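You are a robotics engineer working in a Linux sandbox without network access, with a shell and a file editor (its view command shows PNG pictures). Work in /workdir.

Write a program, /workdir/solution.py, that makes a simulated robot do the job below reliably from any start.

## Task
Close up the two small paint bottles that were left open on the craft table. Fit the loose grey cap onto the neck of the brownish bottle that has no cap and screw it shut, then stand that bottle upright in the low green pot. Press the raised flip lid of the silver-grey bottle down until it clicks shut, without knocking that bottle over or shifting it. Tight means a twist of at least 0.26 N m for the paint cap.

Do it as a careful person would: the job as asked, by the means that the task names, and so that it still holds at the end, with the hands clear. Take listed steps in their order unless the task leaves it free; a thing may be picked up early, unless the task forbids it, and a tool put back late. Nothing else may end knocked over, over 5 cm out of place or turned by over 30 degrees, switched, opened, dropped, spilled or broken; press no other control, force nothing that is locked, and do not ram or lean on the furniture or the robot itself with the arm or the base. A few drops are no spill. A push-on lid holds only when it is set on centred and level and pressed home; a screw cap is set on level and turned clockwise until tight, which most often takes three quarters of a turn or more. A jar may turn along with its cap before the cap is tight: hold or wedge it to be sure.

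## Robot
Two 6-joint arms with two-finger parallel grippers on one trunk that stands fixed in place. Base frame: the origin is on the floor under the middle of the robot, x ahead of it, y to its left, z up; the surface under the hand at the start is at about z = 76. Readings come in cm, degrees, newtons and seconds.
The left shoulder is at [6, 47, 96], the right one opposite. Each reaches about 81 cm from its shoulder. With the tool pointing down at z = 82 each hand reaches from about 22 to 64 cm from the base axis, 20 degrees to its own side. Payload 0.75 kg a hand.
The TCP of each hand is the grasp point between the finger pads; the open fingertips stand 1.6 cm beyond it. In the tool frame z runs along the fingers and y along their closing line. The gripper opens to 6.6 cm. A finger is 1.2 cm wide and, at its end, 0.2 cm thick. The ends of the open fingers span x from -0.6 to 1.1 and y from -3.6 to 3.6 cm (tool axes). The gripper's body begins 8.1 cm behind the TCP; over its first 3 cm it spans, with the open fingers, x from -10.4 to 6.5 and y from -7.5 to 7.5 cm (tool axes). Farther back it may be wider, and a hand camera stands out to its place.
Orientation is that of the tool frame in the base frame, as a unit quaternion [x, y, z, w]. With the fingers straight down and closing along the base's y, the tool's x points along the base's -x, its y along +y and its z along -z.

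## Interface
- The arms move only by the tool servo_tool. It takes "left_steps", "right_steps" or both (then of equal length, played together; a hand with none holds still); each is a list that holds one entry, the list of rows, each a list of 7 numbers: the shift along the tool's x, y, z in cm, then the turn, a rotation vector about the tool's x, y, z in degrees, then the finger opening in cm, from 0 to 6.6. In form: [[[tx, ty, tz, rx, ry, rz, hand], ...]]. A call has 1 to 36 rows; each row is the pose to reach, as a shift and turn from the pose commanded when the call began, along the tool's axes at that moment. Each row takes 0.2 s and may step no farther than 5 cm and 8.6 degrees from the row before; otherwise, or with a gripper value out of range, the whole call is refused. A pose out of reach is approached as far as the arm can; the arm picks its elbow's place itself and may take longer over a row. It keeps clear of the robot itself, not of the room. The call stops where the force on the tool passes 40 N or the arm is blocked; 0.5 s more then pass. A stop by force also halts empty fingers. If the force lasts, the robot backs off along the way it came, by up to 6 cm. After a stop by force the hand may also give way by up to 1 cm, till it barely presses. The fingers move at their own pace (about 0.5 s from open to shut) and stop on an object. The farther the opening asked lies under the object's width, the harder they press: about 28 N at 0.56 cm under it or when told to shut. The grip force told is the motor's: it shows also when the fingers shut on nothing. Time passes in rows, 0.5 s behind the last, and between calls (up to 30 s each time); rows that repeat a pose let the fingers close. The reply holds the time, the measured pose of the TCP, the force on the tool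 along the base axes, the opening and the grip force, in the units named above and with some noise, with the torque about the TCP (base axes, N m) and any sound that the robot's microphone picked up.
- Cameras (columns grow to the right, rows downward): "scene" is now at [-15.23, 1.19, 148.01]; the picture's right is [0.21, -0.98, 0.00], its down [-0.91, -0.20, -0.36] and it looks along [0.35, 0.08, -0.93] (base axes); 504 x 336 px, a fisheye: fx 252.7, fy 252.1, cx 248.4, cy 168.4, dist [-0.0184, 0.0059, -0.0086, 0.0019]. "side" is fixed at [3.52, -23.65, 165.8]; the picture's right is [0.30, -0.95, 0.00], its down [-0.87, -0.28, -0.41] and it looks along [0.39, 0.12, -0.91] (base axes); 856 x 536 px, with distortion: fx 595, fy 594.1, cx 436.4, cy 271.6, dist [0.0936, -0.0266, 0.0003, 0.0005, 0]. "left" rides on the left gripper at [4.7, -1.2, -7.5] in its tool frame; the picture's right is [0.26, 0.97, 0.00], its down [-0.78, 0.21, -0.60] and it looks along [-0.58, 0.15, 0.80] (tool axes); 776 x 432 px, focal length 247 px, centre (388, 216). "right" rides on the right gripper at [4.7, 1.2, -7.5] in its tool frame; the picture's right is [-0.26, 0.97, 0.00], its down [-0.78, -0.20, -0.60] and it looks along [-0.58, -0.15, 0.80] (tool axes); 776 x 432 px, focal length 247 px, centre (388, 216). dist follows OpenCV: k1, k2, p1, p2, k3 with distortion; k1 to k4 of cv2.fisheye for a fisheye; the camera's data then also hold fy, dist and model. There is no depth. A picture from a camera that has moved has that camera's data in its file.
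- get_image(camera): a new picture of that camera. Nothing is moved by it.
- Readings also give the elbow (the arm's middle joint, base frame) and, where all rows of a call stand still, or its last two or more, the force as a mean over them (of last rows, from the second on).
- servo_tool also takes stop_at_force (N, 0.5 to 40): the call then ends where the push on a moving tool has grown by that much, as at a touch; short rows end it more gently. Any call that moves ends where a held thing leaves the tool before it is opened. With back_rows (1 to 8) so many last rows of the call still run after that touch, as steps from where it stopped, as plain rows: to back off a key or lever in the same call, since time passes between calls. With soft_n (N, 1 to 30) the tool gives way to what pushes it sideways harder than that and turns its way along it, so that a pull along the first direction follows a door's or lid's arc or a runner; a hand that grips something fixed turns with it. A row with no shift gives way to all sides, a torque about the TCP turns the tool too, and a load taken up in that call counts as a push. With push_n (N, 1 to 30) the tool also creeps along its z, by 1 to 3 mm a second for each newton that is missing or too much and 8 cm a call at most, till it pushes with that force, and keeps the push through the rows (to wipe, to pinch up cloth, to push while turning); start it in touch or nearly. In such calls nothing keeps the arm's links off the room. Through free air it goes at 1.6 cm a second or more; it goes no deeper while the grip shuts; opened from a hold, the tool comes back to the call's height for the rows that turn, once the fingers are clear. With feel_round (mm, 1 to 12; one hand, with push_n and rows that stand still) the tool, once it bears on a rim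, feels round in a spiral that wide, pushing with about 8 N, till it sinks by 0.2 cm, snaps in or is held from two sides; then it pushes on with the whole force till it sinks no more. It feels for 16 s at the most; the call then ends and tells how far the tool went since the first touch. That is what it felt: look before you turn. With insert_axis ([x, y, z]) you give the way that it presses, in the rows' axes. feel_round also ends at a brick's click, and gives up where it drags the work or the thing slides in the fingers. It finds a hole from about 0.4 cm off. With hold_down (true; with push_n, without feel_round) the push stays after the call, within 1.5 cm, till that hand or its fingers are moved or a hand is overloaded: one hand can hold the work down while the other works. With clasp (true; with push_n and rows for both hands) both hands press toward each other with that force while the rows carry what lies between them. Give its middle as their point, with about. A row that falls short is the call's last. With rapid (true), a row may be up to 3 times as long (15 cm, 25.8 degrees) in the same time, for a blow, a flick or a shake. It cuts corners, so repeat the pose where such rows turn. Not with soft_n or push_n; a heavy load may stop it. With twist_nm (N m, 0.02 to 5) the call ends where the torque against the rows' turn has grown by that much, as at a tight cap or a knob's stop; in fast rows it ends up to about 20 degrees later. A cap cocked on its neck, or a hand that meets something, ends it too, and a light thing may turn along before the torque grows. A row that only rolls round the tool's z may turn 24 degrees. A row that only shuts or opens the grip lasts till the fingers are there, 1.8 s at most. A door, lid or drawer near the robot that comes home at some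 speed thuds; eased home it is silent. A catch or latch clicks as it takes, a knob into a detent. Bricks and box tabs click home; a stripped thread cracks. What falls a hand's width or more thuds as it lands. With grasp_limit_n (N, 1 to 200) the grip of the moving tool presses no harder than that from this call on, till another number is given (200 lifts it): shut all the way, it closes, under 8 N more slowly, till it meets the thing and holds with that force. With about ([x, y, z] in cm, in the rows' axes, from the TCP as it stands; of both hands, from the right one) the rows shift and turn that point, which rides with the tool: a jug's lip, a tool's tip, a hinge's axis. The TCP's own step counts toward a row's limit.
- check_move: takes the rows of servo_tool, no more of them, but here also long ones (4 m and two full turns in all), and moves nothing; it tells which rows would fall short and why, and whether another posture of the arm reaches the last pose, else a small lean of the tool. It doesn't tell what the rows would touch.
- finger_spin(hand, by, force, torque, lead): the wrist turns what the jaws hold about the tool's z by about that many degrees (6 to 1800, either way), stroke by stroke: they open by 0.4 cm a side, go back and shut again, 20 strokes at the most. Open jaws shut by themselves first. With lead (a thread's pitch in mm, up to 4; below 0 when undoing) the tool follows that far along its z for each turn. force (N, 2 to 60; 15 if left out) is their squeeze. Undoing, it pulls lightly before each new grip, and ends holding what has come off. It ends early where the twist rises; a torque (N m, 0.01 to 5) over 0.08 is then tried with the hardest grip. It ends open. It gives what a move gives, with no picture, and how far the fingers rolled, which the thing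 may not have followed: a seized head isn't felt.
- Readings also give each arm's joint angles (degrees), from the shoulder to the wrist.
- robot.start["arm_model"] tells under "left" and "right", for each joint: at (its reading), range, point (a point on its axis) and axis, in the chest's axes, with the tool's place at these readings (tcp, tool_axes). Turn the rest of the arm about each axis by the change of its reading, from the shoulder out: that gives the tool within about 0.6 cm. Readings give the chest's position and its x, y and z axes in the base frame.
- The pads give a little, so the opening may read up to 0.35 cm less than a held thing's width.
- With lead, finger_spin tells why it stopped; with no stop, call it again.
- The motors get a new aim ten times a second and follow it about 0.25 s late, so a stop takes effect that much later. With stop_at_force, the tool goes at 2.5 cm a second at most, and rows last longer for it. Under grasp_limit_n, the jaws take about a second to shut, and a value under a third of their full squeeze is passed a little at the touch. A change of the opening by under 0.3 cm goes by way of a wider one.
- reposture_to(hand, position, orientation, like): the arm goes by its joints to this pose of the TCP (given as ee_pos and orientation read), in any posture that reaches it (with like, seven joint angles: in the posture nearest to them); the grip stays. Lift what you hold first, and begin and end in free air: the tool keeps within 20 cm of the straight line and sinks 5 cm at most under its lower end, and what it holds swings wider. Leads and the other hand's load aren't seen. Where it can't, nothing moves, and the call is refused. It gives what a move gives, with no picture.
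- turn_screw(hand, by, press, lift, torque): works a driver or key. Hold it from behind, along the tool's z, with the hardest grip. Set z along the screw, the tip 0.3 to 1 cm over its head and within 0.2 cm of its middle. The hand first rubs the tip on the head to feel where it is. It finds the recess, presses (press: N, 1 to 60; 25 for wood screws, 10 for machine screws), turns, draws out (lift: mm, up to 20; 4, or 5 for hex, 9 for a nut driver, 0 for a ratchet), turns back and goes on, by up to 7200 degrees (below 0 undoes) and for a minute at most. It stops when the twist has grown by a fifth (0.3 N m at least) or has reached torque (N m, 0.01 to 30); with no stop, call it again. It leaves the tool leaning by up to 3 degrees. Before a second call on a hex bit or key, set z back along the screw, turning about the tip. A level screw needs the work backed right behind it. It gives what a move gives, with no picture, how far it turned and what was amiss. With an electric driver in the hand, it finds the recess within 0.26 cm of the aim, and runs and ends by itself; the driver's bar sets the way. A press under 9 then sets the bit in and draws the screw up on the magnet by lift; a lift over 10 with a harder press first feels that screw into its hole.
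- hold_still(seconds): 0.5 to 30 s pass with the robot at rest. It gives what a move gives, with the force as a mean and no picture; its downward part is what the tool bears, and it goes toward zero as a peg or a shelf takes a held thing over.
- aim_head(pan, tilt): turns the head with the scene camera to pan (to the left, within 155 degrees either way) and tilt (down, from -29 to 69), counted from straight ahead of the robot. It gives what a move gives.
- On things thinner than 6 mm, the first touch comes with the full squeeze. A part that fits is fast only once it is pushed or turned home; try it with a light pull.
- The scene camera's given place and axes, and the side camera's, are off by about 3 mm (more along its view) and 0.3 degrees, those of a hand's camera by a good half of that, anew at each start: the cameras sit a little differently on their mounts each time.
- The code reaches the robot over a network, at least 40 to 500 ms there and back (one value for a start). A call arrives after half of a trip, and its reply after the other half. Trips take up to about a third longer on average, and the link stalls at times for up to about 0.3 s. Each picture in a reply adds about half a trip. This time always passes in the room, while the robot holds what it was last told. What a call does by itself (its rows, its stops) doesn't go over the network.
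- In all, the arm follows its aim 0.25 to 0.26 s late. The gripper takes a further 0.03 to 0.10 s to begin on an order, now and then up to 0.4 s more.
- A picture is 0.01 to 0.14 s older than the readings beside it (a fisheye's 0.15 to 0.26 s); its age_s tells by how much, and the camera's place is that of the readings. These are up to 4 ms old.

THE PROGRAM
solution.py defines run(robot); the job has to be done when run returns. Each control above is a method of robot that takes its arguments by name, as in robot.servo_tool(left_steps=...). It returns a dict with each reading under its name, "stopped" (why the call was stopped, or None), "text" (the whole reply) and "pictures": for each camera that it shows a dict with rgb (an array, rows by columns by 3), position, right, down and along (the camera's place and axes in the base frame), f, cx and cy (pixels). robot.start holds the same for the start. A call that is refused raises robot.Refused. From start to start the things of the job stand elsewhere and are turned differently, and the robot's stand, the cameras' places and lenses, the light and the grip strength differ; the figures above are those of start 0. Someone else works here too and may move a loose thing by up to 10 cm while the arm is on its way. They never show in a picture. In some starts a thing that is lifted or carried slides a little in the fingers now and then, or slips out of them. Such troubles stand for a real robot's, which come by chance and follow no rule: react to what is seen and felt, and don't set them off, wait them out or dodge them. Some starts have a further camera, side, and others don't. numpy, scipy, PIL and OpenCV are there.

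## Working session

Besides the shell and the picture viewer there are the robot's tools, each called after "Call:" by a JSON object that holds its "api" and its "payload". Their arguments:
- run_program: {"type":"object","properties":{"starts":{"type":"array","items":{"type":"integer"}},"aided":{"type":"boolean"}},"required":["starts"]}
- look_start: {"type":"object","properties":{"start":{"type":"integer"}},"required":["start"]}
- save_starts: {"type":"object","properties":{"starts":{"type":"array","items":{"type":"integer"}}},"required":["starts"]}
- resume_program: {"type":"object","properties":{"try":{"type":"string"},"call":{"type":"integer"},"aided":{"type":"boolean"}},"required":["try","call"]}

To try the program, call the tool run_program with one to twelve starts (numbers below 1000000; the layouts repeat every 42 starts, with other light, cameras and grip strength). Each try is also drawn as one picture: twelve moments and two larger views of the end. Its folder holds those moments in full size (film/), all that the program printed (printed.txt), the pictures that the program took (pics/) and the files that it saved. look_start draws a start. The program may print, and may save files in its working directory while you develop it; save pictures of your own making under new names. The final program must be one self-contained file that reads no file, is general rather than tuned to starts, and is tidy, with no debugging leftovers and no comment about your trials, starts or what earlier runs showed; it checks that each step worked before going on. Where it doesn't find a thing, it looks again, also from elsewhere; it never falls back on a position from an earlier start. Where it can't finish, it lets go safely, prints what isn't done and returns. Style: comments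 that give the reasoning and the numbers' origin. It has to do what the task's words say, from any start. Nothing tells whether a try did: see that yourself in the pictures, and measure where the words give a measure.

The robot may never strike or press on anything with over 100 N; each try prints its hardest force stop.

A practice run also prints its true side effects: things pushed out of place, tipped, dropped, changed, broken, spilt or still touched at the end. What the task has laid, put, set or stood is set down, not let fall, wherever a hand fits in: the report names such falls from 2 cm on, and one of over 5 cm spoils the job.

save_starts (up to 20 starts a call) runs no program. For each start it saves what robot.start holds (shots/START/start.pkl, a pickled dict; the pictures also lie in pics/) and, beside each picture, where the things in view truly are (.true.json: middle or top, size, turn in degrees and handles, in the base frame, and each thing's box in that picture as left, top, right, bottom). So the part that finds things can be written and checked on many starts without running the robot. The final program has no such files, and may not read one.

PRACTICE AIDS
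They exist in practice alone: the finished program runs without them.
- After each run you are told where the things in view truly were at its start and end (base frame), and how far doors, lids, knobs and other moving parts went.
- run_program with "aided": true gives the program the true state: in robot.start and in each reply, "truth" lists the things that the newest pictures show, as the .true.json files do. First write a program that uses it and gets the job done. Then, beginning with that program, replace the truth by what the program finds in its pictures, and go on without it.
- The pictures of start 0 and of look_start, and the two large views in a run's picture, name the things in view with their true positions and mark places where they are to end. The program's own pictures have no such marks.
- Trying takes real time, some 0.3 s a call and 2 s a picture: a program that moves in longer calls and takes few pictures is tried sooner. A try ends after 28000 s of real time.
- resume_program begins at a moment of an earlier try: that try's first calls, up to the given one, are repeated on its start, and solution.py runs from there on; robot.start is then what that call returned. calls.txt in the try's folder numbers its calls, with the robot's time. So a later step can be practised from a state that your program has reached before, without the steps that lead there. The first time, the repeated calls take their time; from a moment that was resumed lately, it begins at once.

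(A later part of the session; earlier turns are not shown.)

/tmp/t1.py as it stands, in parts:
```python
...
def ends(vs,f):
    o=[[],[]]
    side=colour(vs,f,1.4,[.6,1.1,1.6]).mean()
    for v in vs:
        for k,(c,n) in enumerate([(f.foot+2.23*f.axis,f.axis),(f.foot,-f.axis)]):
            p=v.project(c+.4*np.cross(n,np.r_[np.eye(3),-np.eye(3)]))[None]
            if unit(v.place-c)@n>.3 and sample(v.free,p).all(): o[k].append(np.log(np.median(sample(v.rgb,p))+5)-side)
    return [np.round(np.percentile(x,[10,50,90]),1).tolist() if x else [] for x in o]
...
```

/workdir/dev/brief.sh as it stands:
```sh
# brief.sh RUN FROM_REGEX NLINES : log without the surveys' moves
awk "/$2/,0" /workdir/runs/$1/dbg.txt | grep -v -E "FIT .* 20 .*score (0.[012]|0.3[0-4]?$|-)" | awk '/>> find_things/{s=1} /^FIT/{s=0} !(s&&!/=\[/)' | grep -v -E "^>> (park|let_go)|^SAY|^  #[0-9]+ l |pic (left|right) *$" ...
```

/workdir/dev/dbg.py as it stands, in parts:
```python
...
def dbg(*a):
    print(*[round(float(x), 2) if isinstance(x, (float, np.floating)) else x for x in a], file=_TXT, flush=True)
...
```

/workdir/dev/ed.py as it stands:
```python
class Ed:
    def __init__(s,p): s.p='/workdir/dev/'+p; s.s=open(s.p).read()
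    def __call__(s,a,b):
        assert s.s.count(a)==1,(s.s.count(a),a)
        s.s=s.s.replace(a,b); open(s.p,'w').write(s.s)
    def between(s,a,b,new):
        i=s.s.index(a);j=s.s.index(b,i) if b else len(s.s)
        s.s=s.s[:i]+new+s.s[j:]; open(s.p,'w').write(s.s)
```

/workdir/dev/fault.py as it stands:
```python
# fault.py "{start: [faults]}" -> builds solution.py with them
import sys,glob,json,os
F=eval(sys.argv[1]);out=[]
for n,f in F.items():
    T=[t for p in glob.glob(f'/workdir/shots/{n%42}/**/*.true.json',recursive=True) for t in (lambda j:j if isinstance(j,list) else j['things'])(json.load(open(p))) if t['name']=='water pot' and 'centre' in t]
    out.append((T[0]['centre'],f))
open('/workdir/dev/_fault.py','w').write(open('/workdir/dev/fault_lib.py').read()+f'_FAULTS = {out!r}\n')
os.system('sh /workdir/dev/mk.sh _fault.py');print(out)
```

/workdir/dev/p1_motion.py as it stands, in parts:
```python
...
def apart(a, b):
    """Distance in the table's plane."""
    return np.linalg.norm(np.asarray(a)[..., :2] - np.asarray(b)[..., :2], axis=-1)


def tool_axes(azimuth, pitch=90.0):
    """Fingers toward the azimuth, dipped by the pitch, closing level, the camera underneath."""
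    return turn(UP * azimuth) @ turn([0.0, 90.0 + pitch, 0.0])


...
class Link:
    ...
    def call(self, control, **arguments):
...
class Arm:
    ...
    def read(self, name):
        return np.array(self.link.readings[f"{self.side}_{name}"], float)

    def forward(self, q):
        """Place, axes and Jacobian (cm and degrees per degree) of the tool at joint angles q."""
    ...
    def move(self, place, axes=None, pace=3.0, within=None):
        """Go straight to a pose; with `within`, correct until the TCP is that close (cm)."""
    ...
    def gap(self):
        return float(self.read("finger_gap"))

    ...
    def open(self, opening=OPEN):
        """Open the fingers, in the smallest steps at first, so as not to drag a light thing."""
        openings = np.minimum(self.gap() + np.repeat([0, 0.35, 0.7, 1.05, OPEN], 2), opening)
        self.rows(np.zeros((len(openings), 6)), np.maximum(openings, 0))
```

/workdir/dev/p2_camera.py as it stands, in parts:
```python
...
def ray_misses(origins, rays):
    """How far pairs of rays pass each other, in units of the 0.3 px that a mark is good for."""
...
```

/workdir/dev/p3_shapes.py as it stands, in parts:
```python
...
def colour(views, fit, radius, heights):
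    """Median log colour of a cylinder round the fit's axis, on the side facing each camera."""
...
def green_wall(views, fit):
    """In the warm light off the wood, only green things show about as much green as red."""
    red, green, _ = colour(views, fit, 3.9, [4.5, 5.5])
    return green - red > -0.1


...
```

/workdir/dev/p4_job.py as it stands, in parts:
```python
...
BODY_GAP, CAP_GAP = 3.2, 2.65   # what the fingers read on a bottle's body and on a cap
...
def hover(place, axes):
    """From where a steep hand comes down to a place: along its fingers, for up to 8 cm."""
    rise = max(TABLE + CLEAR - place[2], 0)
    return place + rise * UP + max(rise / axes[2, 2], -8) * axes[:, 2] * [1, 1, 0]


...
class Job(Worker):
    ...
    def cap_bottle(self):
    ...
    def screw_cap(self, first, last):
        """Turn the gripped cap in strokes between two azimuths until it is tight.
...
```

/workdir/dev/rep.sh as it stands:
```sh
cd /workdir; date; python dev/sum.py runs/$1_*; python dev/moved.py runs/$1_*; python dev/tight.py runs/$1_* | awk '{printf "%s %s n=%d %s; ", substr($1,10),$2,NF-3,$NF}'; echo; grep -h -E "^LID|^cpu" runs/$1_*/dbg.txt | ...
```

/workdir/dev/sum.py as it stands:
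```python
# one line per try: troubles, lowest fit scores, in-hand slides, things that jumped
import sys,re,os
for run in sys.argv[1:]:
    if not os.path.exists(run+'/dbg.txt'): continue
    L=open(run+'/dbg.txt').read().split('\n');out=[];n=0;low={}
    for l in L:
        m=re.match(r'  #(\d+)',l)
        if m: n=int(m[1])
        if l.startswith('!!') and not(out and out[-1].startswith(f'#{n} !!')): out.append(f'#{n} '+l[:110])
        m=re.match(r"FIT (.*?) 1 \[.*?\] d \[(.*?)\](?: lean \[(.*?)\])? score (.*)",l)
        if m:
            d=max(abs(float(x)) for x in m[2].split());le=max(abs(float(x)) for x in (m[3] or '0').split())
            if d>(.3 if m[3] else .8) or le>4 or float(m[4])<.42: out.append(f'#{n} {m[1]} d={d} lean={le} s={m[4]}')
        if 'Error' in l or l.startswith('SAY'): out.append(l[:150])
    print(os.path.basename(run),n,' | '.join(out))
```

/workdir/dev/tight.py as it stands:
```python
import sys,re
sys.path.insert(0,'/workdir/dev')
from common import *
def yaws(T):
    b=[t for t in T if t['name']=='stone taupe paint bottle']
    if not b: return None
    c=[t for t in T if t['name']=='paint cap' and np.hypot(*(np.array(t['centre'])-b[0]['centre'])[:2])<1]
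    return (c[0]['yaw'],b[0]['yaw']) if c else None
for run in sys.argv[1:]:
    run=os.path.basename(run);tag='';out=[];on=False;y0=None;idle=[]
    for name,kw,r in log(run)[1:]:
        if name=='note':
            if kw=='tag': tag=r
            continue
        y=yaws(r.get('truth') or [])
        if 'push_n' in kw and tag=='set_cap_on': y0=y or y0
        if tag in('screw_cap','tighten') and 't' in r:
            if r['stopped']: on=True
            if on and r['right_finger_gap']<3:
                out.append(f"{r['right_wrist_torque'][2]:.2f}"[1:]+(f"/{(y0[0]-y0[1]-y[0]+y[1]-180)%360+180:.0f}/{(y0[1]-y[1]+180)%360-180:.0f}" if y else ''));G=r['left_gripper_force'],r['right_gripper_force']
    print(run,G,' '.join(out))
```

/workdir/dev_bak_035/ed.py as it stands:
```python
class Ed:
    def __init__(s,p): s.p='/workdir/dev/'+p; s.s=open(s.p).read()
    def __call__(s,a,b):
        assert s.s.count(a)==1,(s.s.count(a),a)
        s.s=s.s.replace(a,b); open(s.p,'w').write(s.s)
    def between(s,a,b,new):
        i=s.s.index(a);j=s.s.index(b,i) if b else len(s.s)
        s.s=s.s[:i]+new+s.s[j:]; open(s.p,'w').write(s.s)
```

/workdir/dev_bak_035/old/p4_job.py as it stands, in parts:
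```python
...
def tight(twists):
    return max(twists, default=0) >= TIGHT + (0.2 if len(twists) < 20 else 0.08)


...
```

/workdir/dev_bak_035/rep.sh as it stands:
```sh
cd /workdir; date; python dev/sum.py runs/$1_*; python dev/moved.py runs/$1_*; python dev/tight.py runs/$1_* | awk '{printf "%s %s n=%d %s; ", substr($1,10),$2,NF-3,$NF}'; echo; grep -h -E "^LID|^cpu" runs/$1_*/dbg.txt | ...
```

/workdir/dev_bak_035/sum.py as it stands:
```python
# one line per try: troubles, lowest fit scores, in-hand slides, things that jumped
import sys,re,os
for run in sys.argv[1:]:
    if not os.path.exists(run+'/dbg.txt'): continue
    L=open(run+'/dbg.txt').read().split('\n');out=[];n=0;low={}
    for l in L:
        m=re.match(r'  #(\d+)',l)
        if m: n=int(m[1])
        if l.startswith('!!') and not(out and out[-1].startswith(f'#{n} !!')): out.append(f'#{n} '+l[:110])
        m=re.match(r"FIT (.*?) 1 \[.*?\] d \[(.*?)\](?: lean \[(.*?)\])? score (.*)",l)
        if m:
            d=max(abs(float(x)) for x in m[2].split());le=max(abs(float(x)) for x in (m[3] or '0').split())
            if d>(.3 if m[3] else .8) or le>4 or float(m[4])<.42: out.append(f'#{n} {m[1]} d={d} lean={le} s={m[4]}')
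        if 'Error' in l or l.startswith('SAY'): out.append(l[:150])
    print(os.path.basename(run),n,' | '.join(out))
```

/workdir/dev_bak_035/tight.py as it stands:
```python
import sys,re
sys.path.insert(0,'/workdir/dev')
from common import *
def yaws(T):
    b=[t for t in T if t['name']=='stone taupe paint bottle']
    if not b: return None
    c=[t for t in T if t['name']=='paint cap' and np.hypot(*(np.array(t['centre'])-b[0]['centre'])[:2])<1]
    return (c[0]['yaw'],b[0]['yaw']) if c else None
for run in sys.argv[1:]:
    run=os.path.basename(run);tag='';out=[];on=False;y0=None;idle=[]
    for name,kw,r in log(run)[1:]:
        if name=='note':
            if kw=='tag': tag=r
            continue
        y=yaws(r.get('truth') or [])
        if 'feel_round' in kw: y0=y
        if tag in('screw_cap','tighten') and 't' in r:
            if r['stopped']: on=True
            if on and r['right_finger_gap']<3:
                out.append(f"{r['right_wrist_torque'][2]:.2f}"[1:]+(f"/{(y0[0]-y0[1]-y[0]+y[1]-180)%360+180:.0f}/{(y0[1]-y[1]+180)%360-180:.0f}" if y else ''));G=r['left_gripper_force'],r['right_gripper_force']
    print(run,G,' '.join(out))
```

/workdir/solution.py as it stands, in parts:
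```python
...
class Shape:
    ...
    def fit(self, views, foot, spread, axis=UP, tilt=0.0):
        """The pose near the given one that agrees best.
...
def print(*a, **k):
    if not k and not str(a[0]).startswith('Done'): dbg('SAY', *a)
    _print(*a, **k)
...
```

```bash
cd /workdir && cat > dev/p0_head.py <<'EOF'
"""Close up the two paint bottles on the craft table.

1. Both hands photograph the table. The marks that these pictures share give the errors of the
   joint readings, and the things are found by fitting their outlines to the pictures' edges.
2. The right hand stands the brown bottle where both hands reach it. The left hand holds it while
   the right one sets the cap on and turns it until the twist shows it to be tight.
3. The right hand stands the capped bottle in the green pot.
4. The left hand holds the silver bottle while the right one presses its lid until it clicks.

Each grip is aimed by fresh pictures and each step is checked by sight, feel or sound. After any
trouble the hands let go, the table is surveyed again and the step starts anew.

Lengths are in cm and angles in degrees, in the base frame unless told otherwise.
"""

EOF
cat > dev/mk.sh <<'EOF'
cd /workdir/dev; cat p0_head.py p1_motion.py p2_camera.py p3_shapes.py p4_job.py "$@" dbg.py > ../solution.py; python -m py_compile ../solution.py
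EOF
cat > dev/final.sh <<'EOF'
cd /workdir/dev; cat p0_head.py p1_motion.py p2_camera.py p3_shapes.py p4_job.py > ../solution.py; python -m py_compile ../solution.py
EOF
cat > /tmp/e2.py <<'EOF'
import sys; sys.path.insert(0,'/workdir/dev')
from ed import Ed
e=Ed('p3_shapes.py')
e.between('def green_wall','# Sizes as measured','''def green_wall(views, fit):
    """The pot is greener than the table round it, whatever the camera's colour cast."""
    red, green, _ = colour(views, fit, 3.9, [4.5, 5.5]) - colour(views, fit, 6.0, [0.0])
    return green > red


''')
e=Ed('p1_motion.py')
e('''"""Play rows of servo_tool, by default with the present opening; returns why they stopped."""''','''"""Play rows of servo_tool, by default at the present opening; returns why they stopped."""''')
e=Ed('p2_camera.py')
e('''        slopes = np.stack([ray_misses(origins + d[:, :3], lines + np.cross(np.radians(d[:, 3:]), lines))
                           - miss for d in 1e-4 * np.eye(12).reshape(12, 2, 6)], axis=-1) / 1e-4
''','''        slopes = np.stack([
            ray_misses(origins + nudge[:, :3], lines + np.cross(np.radians(nudge[:, 3:]), lines))
            - miss for nudge in 1e-4 * np.eye(12).reshape(12, 2, 6)], axis=-1) / 1e-4
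''')
e('''            self.gap = float(arm.read("finger_gap"))''','''            self.gap = arm.gap()''')
e=Ed('p4_job.py')
e('''"""Where the TCP goes; on what has fallen, so low that the fingertips just miss the table."""''','''"""Where the TCP goes; on what has fallen, so low that the tips just miss the table."""''')
EOF
python /tmp/e2.py; awk 'length>100{print FILENAME":"FNR": "$0}' dev/p[0-4]*.py
python dev/fault.py "{37:[('drop capped bottle',0.2,[35,0,0],-5)],38:[('moved','CAP',[-4,-6])],5:[('moved','BROWN',[-3,-4])],36:[('moved','SILVER',[-2,5])]}"
```

```text
[([40.8, -30.8, 79.2], [('drop capped bottle', 0.2, [35, 0, 0], -5)]), ([41.1, -37.8, 79.2], [('moved', 'CAP', [-4, -6])]), ([42.6, -42.3, 79.2], [('moved', 'BROWN', [-3, -4])]), ([39.4, -34.5, 79.2], [('moved', 'SILVER', [-2, 5])])]
```

Call:
{"api": "run_program", "payload": {"starts": [37,38,5,36], "aided": true}}

```text
start 37: the program ran to its end; ended at 1006 s after 465 calls; force stops 0; side effects: none; picture: runs/037_start37/film.png
truly, at the start (base frame, cm): stone taupe paint bottle middle [48.8, -7.7, 80.7], turned -14.0 degrees; water pot top [40.8, -30.8, 76.4], turned -33.0 degrees; silver bottle flip lid middle [53.2, 3.6, 87.2], turned to 70.0 degrees (shut 0.0, open 150.0); paint cap middle [52.0, 4.0, 84.9], turned 180.0 degrees; silver paint bottle middle [52.0, 4.0, 80.7], turned 180.0 degrees; water pot middle [40.8, -30.8, 79.2], turned -33.0 degrees; stone taupe bottle flip lid middle [52.0, -22.0, 78.0], turned to -0.0 degrees (shut 0.0, open 150.0); paint cap middle [52.0, -22.0, 76.8], turned 180.0 degrees; flat paintbrush middle [62.8, -14.7, 77.2], turned 0.0 degrees; right table drawer middle [47.9, -29.0, 65.3], slid to 0.0 (shut 0.0, open 33.0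)
truly, at the end (base frame, cm): stone taupe paint bottle middle [40.8, -30.7, 81.1], turned 108.0 degrees; water pot top [40.8, -30.8, 76.4], turned -33.0 degrees; silver bottle flip lid middle [51.9, 3.9, 86.0], turned to -0.0 degrees (shut 0.0, open 150.0); stone taupe bottle flip lid middle [40.7, -30.8, 86.4], turned to -0.0 degrees (shut 0.0, open 150.0); paint cap middle [40.8, -30.7, 85.3], turned -101.0 degrees; water pot middle [40.8, -30.8, 79.2], turned -33.0 degrees; paint cap middle [51.9, 3.8, 84.9], turned 180.0 degrees; red paint dish middle [50.0, -58.0, 77.3], turned 180.0 degrees; silver paint bottle middle [51.9, 3.8, 80.7], turned 180.0 degrees; fine paintbrush middle [38.0, -68.3, 76.4], turned -89.0 degrees; right table drawer middle [47.9, -29.0, 65.3], slid to 0.0 (shut 0.0, open 33.0); wide paintbrush middle [42.0, -68.3, 76.4], turned -89.0 degrees; blue paint dish middle [50.0, -66.5, 77.3], turned 180.0 degrees; left table drawer middle [48.0, 43.0, 65.3], slid to 0.0 (shut 0.0, open 33.0); blank canvas middle [68.0, -51.0, 76.8], turned -92.0 degrees; flat paintbrush middle [62.8, -14.7, 77.2], turned 0.0 degrees
truly, parts that move: silver bottle flip lid turns from 0 (shut) to 150 (open) degrees: 70 at the start, -0 to 70 on the way, -0 at the end; stone taupe bottle flip lid turns from 0 (shut) to 150 (open) degrees: -0 at the start, -0 to -0 on the way, -0 at the end; right table drawer slides from 0 (shut) to 330 (open) mm: 0 at the start, 0 to 0 on the way, 0 at the end; left table drawer slides from 0 (shut) to 330 (open) mm: 0 at the start, 0 to 0 on the way, 0 at the end; raw sienna bottle flip lid turns from 0 (shut) to 150 (open) degrees: 0 at the start, 0 to 0 on the way, 0 at the end
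Trouble: stopped in row 8 (right hand): the held thing left the tool; the commanded pose is now the measured one
Trouble: test: dropped
Done: screwing the cap on the brown bottle
Done: standing that bottle in the green pot
Done: shutting the silver bottle's flip lid

start 38: the program ran to its end; ended at 543 s after 273 calls; force stops 0; side effects: none; picture: runs/037_start38/film.png
truly, at the start (base frame, cm): stone taupe paint bottle middle [46.2, -6.4, 80.7], turned 165.0 degrees; water pot top [41.1, -37.8, 76.4], turned 43.0 degrees; silver bottle flip lid middle [48.2, 3.6, 87.2], turned to 70.0 degrees (shut 0.0, open 150.0); paint cap middle [47.0, 4.0, 84.9], turned 180.0 degrees; silver paint bottle middle [47.0, 4.0, 80.7], turned -180.0 degrees; stone taupe bottle flip lid middle [47.0, -22.0, 78.0], turned to -0.0 degrees (shut 0.0, open 150.0); water pot middle [41.1, -37.8, 79.2], turned 43.0 degrees; paint cap middle [47.0, -22.0, 76.8], turned 180.0 degrees; flat paintbrush middle [57.9, -14.7, 77.2], turned 0.0 degrees; clay heart middle [64.4, -6.6, 77.4], turned 180.0 degrees; clay flower middle [69.9, -16.9, 78.9], turned -180.0 degrees; tea biscuit middle [68.1, 22.3, 79.0], turned 177.0 degrees; grape middle [70.4, 18.3, 79.9], turned -180.0 degrees; tea biscuit middle [67.4, 23.8, 79.2], turned 177.0 degrees; grape middle [71.7, 16.7, 80.7], turned -180.0 degrees; red paint dish middle [45.0, -58.0, 77.3], turned 180.0 degrees
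truly, at the end (base frame, cm): stone taupe paint bottle middle [41.1, -37.8, 81.1], turned 157.0 degrees; water pot top [41.1, -37.8, 76.4], turned 43.0 degrees; silver bottle flip lid middle [46.8, 3.9, 86.0], turned to -0.0 degrees (shut 0.0, open 150.0); stone taupe bottle flip lid middle [41.1, -37.8, 86.4], turned to 0.0 degrees (shut 0.0, open 150.0); paint cap middle [41.1, -37.8, 85.3], turned 127.0 degrees; water pot middle [41.1, -37.8, 79.2], turned 43.0 degrees; paint cap middle [46.9, 3.9, 84.9], turned 180.0 degrees; red paint dish middle [45.0, -58.0, 77.3], turned 180.0 degrees; silver paint bottle middle [46.9, 3.9, 80.7], turned 180.0 degrees; fine paintbrush middle [33.0, -68.3, 76.4], turned -89.0 degrees; blue paint dish middle [45.0, -66.5, 77.3], turned 180.0 degrees; wide paintbrush middle [37.0, -68.3, 76.4], turned -89.0 degrees; blank canvas middle [63.0, -51.0, 76.8], turned -92.0 degrees; flat paintbrush middle [57.9, -14.7, 77.2], turned 0.0 degrees; tea biscuit middle [68.1, 22.3, 79.0], turned 177.0 degrees; yellow paint dish middle [45.0, -75.0, 77.3], turned 180.0 degrees
truly, parts that move: silver bottle flip lid turns from 0 (shut) to 150 (open) degrees: 70 at the start, -0 to 70 on the way, -0 at the end; stone taupe bottle flip lid turns from 0 (shut) to 150 (open) degrees: -0 at the start, -0 to 0.3 on the way, 0 at the end; ivory bottle flip lid turns from 0 (shut) to 150 (open) degrees: -0 at the start, -0 to -0 on the way, -0 at the end; golden yellow bottle flip lid turns from 0 (shut) to 150 (open) degrees: 0 at the start, 0 to 0 on the way, 0 at the end; raw sienna bottle flip lid turns from 0 (shut) to 150 (open) degrees: 0 at the start, 0 to 0 on the way, 0 at the end; snow white bottle flip lid turns from 0 (shut)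 to 150 (open) degrees: -0 at the start, -0 to -0 on the way, -0 at the end
Trouble: the cap does not show where it should be
Done: screwing the cap on the brown bottle
Done: standing that bottle in the green pot
Done: shutting the silver bottle's flip lid

start 5: the program ran to its end; ended at 471 s after 242 calls; force stops 0; side effects: none; picture: runs/037_start5/film.png
truly, at the start (base frame, cm): stone taupe paint bottle middle [45.7, -6.4, 80.7], turned 168.0 degrees; water pot top [42.6, -42.3, 76.4], turned -62.0 degrees; silver bottle flip lid middle [48.2, 3.6, 87.2], turned to 70.0 degrees (shut 0.0, open 150.0); stone taupe bottle flip lid middle [47.0, -22.0, 78.0], turned to -0.0 degrees (shut 0.0, open 150.0); paint cap middle [47.0, -22.0, 76.8], turned 180.0 degrees; paint cap middle [47.0, 4.0, 84.9], turned 180.0 degrees; water pot middle [42.6, -42.3, 79.2], turned -62.0 degrees; silver paint bottle middle [47.0, 4.0, 80.7], turned -180.0 degrees; flat paintbrush middle [57.9, -14.7, 77.2], turned 0.0 degrees; clay heart middle [64.4, -6.6, 77.4], turned 180.0 degrees; clay flower middle [69.9, -16.9, 78.9], turned -180.0 degrees; red paint dish middle [45.0, -58.0, 77.3], turned 180.0 degrees; blank canvas middle [63.0, -51.0, 76.8], turned -92.0 degrees
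truly, at the end (base frame, cm): stone taupe paint bottle middle [42.5, -42.3, 81.1], turned 168.0 degrees; water pot top [42.6, -42.3, 76.4], turned -62.0 degrees; silver bottle flip lid middle [47.1, 4.2, 86.0], turned to -0.0 degrees (shut 0.0, open 150.0); stone taupe bottle flip lid middle [42.5, -42.3, 86.4], turned to -0.0 degrees (shut 0.0, open 150.0); paint cap middle [42.5, -42.3, 85.3], turned 136.0 degrees; water pot middle [42.6, -42.3, 79.2], turned -62.0 degrees; paint cap middle [47.1, 4.2, 84.9], turned -180.0 degrees; red paint dish middle [45.0, -58.0, 77.3], turned 180.0 degrees; silver paint bottle middle [47.1, 4.2, 80.7], turned -180.0 degrees; fine paintbrush middle [33.0, -68.3, 76.4], turned -89.0 degrees; blue paint dish middle [45.0, -66.5, 77.3], turned 180.0 degrees; wide paintbrush middle [37.0, -68.3, 76.4], turned -89.0 degrees; blank canvas middle [63.0, -51.0, 76.8], turned -92.0 degrees; flat paintbrush middle [57.9, -14.7, 77.2], turned 0.0 degrees; tea biscuit middle [67.4, 23.8, 79.2], turned 177.0 degrees; tea biscuit middle [68.1, 22.3, 79.0], turned 177.0 degrees
truly, parts that move: silver bottle flip lid turns from 0 (shut) to 150 (open) degrees: 70 at the start, -0 to 70 on the way, -0 at the end; stone taupe bottle flip lid turns from 0 (shut) to 150 (open) degrees: -0 at the start, -0 to 0.2 on the way, -0 at the end; raw sienna bottle flip lid turns from 0 (shut) to 150 (open) degrees: 0 at the start, 0 to 0 on the way, 0 at the end; snow white bottle flip lid turns from 0 (shut) to 150 (open) degrees: -0 at the start, -0 to -0 on the way, -0 at the end; golden yellow bottle flip lid turns from 0 (shut) to 150 (open) degrees: 0 at the start, 0 to 0 on the way, 0 at the end; ivory bottle flip lid turns from 0 (shut) to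 150 (open) degrees: -0 at the start, -0 to -0 on the way, -0 at the end
Trouble: the brown bottle does not show where it should be
Done: screwing the cap on the brown bottle
Done: standing that bottle in the green pot
Done: shutting the silver bottle's flip lid

start 36: the program ran to its end; ended at 585 s after 265 calls; force stops 0; side effects: none; picture: runs/037_start36/film.png
truly, at the start (base frame, cm): stone taupe paint bottle middle [44.9, -5.8, 80.7], turned -101.0 degrees; water pot top [39.4, -34.5, 76.4], turned -16.0 degrees; silver bottle flip lid middle [48.2, 3.6, 87.2], turned to 70.0 degrees (shut 0.0, open 150.0); paint cap middle [47.0, 4.0, 84.9], turned 180.0 degrees; silver paint bottle middle [47.0, 4.0, 80.7], turned 180.0 degrees; stone taupe bottle flip lid middle [47.0, -22.0, 78.0], turned to -0.0 degrees (shut 0.0, open 150.0); water pot middle [39.4, -34.5, 79.2], turned -16.0 degrees; paint cap middle [47.0, -22.0, 76.8], turned 180.0 degrees; flat paintbrush middle [57.8, -14.7, 77.2], turned 0.0 degrees; clay heart middle [64.4, -6.6, 77.4], turned 180.0 degrees; tea biscuit middle [67.5, 23.8, 79.2], turned 177.0 degrees; tea biscuit middle [68.2, 22.2, 79.0], turned 177.0 degrees; grape middle [70.4, 18.3, 79.9], turned 180.0 degrees; grape middle [71.7, 16.6, 80.7], turned 180.0 degrees; grape middle [71.4, 19.9, 80.6], turned 180.0 degrees; grape middle [72.5, 19.2, 82.2], turned 180.0 degrees
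truly, at the end (base frame, cm): stone taupe paint bottle middle [39.6, -34.5, 81.1], turned -101.0 degrees; water pot top [39.4, -34.5, 76.4], turned -16.0 degrees; silver bottle flip lid middle [47.0, 4.0, 86.0], turned to -0.0 degrees (shut 0.0, open 150.0); stone taupe bottle flip lid middle [39.5, -34.4, 86.4], turned to -0.0 degrees (shut 0.0, open 150.0); paint cap middle [39.6, -34.5, 85.3], turned 133.0 degrees; water pot middle [39.4, -34.5, 79.2], turned -16.0 degrees; paint cap middle [47.1, 4.0, 84.9], turned 180.0 degrees; red paint dish middle [45.0, -58.0, 77.3], turned 180.0 degrees; silver paint bottle middle [47.1, 4.0, 80.7], turned 180.0 degrees; fine paintbrush middle [33.0, -68.3, 76.4], turned -89.0 degrees; blue paint dish middle [45.0, -66.5, 77.3], turned 180.0 degrees; wide paintbrush middle [37.0, -68.3, 76.4], turned -89.0 degrees; blank canvas middle [63.0, -51.0, 76.8], turned -92.0 degrees; flat paintbrush middle [57.8, -14.7, 77.2], turned 0.0 degrees; tea biscuit middle [68.2, 22.2, 79.0], turned 177.0 degrees; grape middle [69.1, 19.1, 78.5], turned 180.0 degrees
truly, parts that move: silver bottle flip lid turns from 0 (shut) to 150 (open) degrees: 70 at the start, -0 to 70 on the way, -0 at the end; stone taupe bottle flip lid turns from 0 (shut) to 150 (open) degrees: -0 at the start, -0 to 0.3 on the way, -0 at the end; raw sienna bottle flip lid turns from 0 (shut) to 150 (open) degrees: 0 at the start, 0 to 0 on the way, 0 at the end; snow white bottle flip lid turns from 0 (shut) to 150 (open) degrees: -0 at the start, -0 to -0 on the way, -0 at the end; ivory bottle flip lid turns from 0 (shut) to 150 (open) degrees: -0 at the start, -0 to -0 on the way, -0 at the end
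Trouble: the silver bottle does not show where it should be
Done: screwing the cap on the brown bottle
Done: standing that bottle in the green pot
Done: shutting the silver bottle's flip lid
```

```bash
cd /workdir && sh dev/rep.sh 037; echo; grep -n -B12 -A8 "left the tool" runs/037_start37/dbg.txt | sed 's/q6.*Tz [-0-9.]* //; s/  */ /g' | cut -c1-200 | head -50
```

```text
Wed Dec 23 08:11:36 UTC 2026
037_start36 265 #190 silver bottle d=0.98 lean=0.0 s=0.11 | #190 !! hold the silver bottle does not show where it should be | SAY Trouble: the silver bottle does not show where it should be
037_start37 465 #186 !! carry stopped in row 8 (right hand): the held thing left the tool; the commanded pose is now the measured o | SAY Trouble: stopped in row 8 (right hand): the held thing left the tool; the commanded pose is now the measured one | #244 !! carry test: dropped | SAY Trouble: test: dropped | #293 capped bottle d=0.16 lean=57.29 s=0.78 | #295 capped bottle d=0.09 lean=57.29 s=0.8 | #351 capped bottle d=0.14 lean=45.88 s=0.74 | #353 capped bottle d=0.03 lean=45.92 s=0.74
037_start38 273 #74 cap d=1.25 lean=0.0 s=0.08 | #74 !! pick the cap does not show where it should be | SAY Trouble: the cap does not show where it should be | #245 capped bottle d=0.55 lean=0.42 s=0.73
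037_start5 242 #45 brown bottle d=1.14 lean=0.0 s=0.1 | #45 !! pick the brown bottle does not show where it should be | SAY Trouble: the brown bottle does not show where it should be
037_start37 #244 brown [36.9 -9.4 85.1]->[ 36.8 -13.5  77.7] | #244 cap [ 36.8 -11.9  88.5]->[ 36.8 -17.7  77.7]
36 (32.0, n=4 .48/352/0; 37 (33.4, n=13 .51/354/21; 38 (31.9, n=6 .51/353/8; 5 (33.0, n=4 .47/351/-1; 
LID 342 72 LID 342 0 cpu 79.72 LID 342 66 LID 342 0 cpu 161.3 LID 342 72 LID 342 0 cpu 44.52 LID 342 66 LID 342 0 cpu 45.68 
239- #179 l p [30.71, 25.27, 100.4] g 6.61 0.1 
240->> stand_in_pot
241->> pick capped bottle 
242- #180 r p [35.78, -8.76, 92.44] g 6.53 0.1 
243- #181 pic right 
244-FIT capped bottle 1 [35.43 -8.08 76.31] d [-0.2 -0.07 0.09] score 0.62
245- #182 r p [35.82, -8.64, 90.25] g 6.53 0.1 
246- #183 pic right 
247-FIT capped bottle 1 [35.45 -8.07 76.36] d [0.03 0.01 0.05] score 0.66
248- #184 r p [35.64, -8.76, 86.38] g 6.53 0.0 
249- #185 r p [35.63, -8.75, 86.39] g 2.66 32.9 
250->> carry 
251: #186 r p [35.71, -8.63, 94.28] g 0.0 24.8 ): the held thing left the tool; the commanded pose is now the measured brown=[[36.0,-8.2,80.7],-37.0,0] cap=[[36.0,-8.2,84.9],114.0,0]
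252:!! carry stopped in row 8 (right hand): the held thing left the tool; the commanded pose is now the measured one
253:!! stand_in_pot stopped in row 8 (right hand): the held thing left the tool; the commanded pose is now the measured one
254:SAY Trouble: stopped in row 8 (right hand): the held thing left the tool; the commanded pose is now the measured one
255->> let_go
256->> park right
257- #187 r p [35.71, -8.62, 94.27] g 6.61 0.0 
258- #188 r p [31.53, -38.02, 97.77] g 6.61 0.0 
259->> park left
260- #189 l p [30.53, 25.16, 99.93] g 6.61 0.0 
261->> find_things
262->> park left
```

```bash
cd /workdir && grep -h "^CAL" runs/03[5-7]*/dbg.txt | cut -c1-22 | tr '\n' ' '; cat > /tmp/e3.py <<'EOF'
import sys; sys.path.insert(0,'/workdir/dev')
from ed import Ed
e=Ed('p1_motion.py')
e('''        The lead is taken back at the end, for under a standing lead the joints creep on.
''','''        The lead is taken back at the end, for under a standing lead the joints creep on. With
        these last three rows, parts of 28 stay within the 36 rows of a call.
''')
e('''        path = [start]
        poses = [self.forward(start)]
        for angles in np.linspace(start, q, 200):
''','''        path, poses = [start], [self.forward(start)]
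        # The rows stay well under the 5 cm and 8.6 degrees allowed, as the lead comes on top.
        for angles in np.linspace(start, q, 200):
''')
e=Ed('p2_camera.py')
e('''    spots = np.array([(k.pt[1] - 0.25''','''    # OpenCV's SIFT tells its places a quarter of a pixel too far along both axes.
    spots = np.array([(k.pt[1] - 0.25''')
e('''    for tolerance in np.maximum(1.5, 40 * 0.55 ** np.arange(10)):
''','''    # Gauss-Newton steps that are ever stricter with rays that miss each other.
    for tolerance in np.maximum(1.5, 40 * 0.55 ** np.arange(10)):
''')
e=Ed('p4_job.py')
e('''        if apart(fit.foot, self.at[thing]) > 1.3:
''','''        if apart(fit.foot, self.at[thing]) > 1.3:     # twice what the arms may differ by
''')
e('''        """A spot near the wish with room for the thing and for the balls hand(spot)."""
''','''        """A spot near the wish with room for the thing and for the balls hand(spot).

        Room counts most, up to 4 cm; the open fingers need 4.5 cm round the thing's axis. After
        that come a way that needs no high lift, and nearness to the wish.
        """
''')
e('''        if abs(arm.gap() - gap) > 0.45:
''','''        if abs(arm.gap() - gap) > 0.45:     # more than the 0.35 cm that the pads may give
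''')
e('''        return self.load is not None and self.right.gap() > 1.5
''','''        return self.load is not None and self.right.gap() > CAP_GAP / 2
''')
e('''        A light push makes the hand follow the thread, or it would lift the cap's own flip lid.
''','''        A light push makes the hand follow the thread, or it would lift the cap's own flip lid.
        Whole strokes stop short of the twist asked for; from there it goes on in steps of 3
        degrees, since the twist then grows by 0.02 N m a degree and the thread could strip.
''')
e('''        if apart(bottle.foot, pot) > 2.0 or''','''        # The bottle has 1.6 cm of play in the pot; against the rim it would lean by 14 degrees.
        if apart(bottle.foot, pot) > 2.0 or''')
e('''        for depth in np.arange(0.4, 1.7, 0.2):
''','''        # The soft arm presses the harder the deeper it aims: 2 mm more each time, up to the click.
        for depth in np.arange(0.4, 1.7, 0.2):
''')
e('''        off_tab = [tool_axes(self.cap_grip)''','''        # Gripped as it was for the last stroke, neither pad lies on the tab of the cap's lid.
        off_tab = [tool_axes(self.cap_grip)''')
e('''    def cap_bottle(self):
''','''    def cap_bottle(self):
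        """Stand the brown bottle where both hands reach it, hold it and screw the cap on."""
''')
e('''        else:
            self.right.move(hover(ends[0], axes), axes)
''','''        else:   # it is in the pot already and only wants checking
            self.right.move(hover(ends[0], axes), axes)
''')
e('''        self.load = None
        self.screw_cap(''','''        self.load = None    # from here on the bottle bears the cap
        self.screw_cap(''')
EOF
python /tmp/e3.py; awk 'length>100{print FILENAME":"FNR": "$0}' dev/p[0-4]*.py; sh dev/final.sh; python -m pyflakes solution.py 2>&1 | head; python -m pycodestyle --max-line-length=100 solution.py 2>&1 | head; wc solution.py; grep -n -E "open\(|pickle|dbg|truth|start " solution.py
python - <<'EOF'
import ast,re
s=open('/workdir/solution.py').read();t=ast.parse(s)
names=[n.name for n in ast.walk(t) if isinstance(n,(ast.FunctionDef,ast.ClassDef))]+[x.id for n in t.body if isinstance(n,ast.Assign) for tg in n.targets for x in ast.walk(tg) if isinstance(x,ast.Name)]
print('unused',[n for n in names if len(re.findall(r'\b'+n+r'\b',s))<2])
EOF
```

```text
CAL [3362, 7988] [-1.8 CAL [3263, 7105] [-1.5 CAL [3589, 8519] [ 0.3 CAL [3373, 7361] [-0.2 CAL [3472, 8062] [-1.8 CAL [3248, 7072] [-1.5 CAL [3580, 8302] [ 0.3 CAL [1961, 7541] [-1.5 CAL [3398, 7934] [-1.8 CAL [3244, 7282] [-1.5 CAL [3642, 8432] [ 0.3 CAL [1960, 7536] [-1.6 
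python3.13: No module named pyflakes
python3.13: No module named pycodestyle
 1277  7978 62998 solution.py
194:            q = self.inverse(start + part * (place - start), turn(part * swing) @ start_axes, q)
256:    def open(self, opening=OPEN):
797:        """Height of the tallest thing in the way of one that is carried from start to goal."""
831:            arm.open()
854:        start = self.at[thing] - 9 * heading(azimuth)
917:        start = self.load_pose()[0] * [1, 1, 0] + goal * UP
923:        self.bring(start + lift, within=0.3)
937:        self.right.open()
1029:        """Do a step; after trouble let go, look at the whole table again and start it anew."""
1153:            self.left.open(BODY_GAP + 1)
1190:        right.open(5.5)
1266:        right.open()
unused ['__missing__']
```

```bash
cd /workdir && ls runs/037_start36; sed -n '140,146p' runs/037_start36/calls.txt | cut -c1-300; df -h /workdir | tail -1
```

```text
calls.txt
dbg.txt
film
film.png
log.pkl
pics
printed.txt
solution.py
140 301.4 s servo_tool
141 304.8 s servo_tool
142 307.7 s servo_tool
143 309.6 s servo_tool
144 311.7 s servo_tool
145 312.0 s get_image
146 313.8 s servo_tool
/dev/vda        252G  8.5G   73G  11% /
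```

```bash
cd /workdir && cat > /tmp/e4.py <<'EOF'
import sys; sys.path.insert(0,'/workdir/dev')
from ed import Ed
e=Ed('p4_job.py')
e('''                if self.turned > 180:
                    return
''','''                if self.turned > 180:
                    print(f"The cap took {self.turned:.0f} degrees and {max(twists):.2f} N m.")
                    return
''')
EOF
python /tmp/e4.py; sh dev/final.sh; md5sum solution.py; cp solution.py dev/final_v1.txt
```

```text
61d138cd373fe8740f061ec5b167e3d6  solution.py
```

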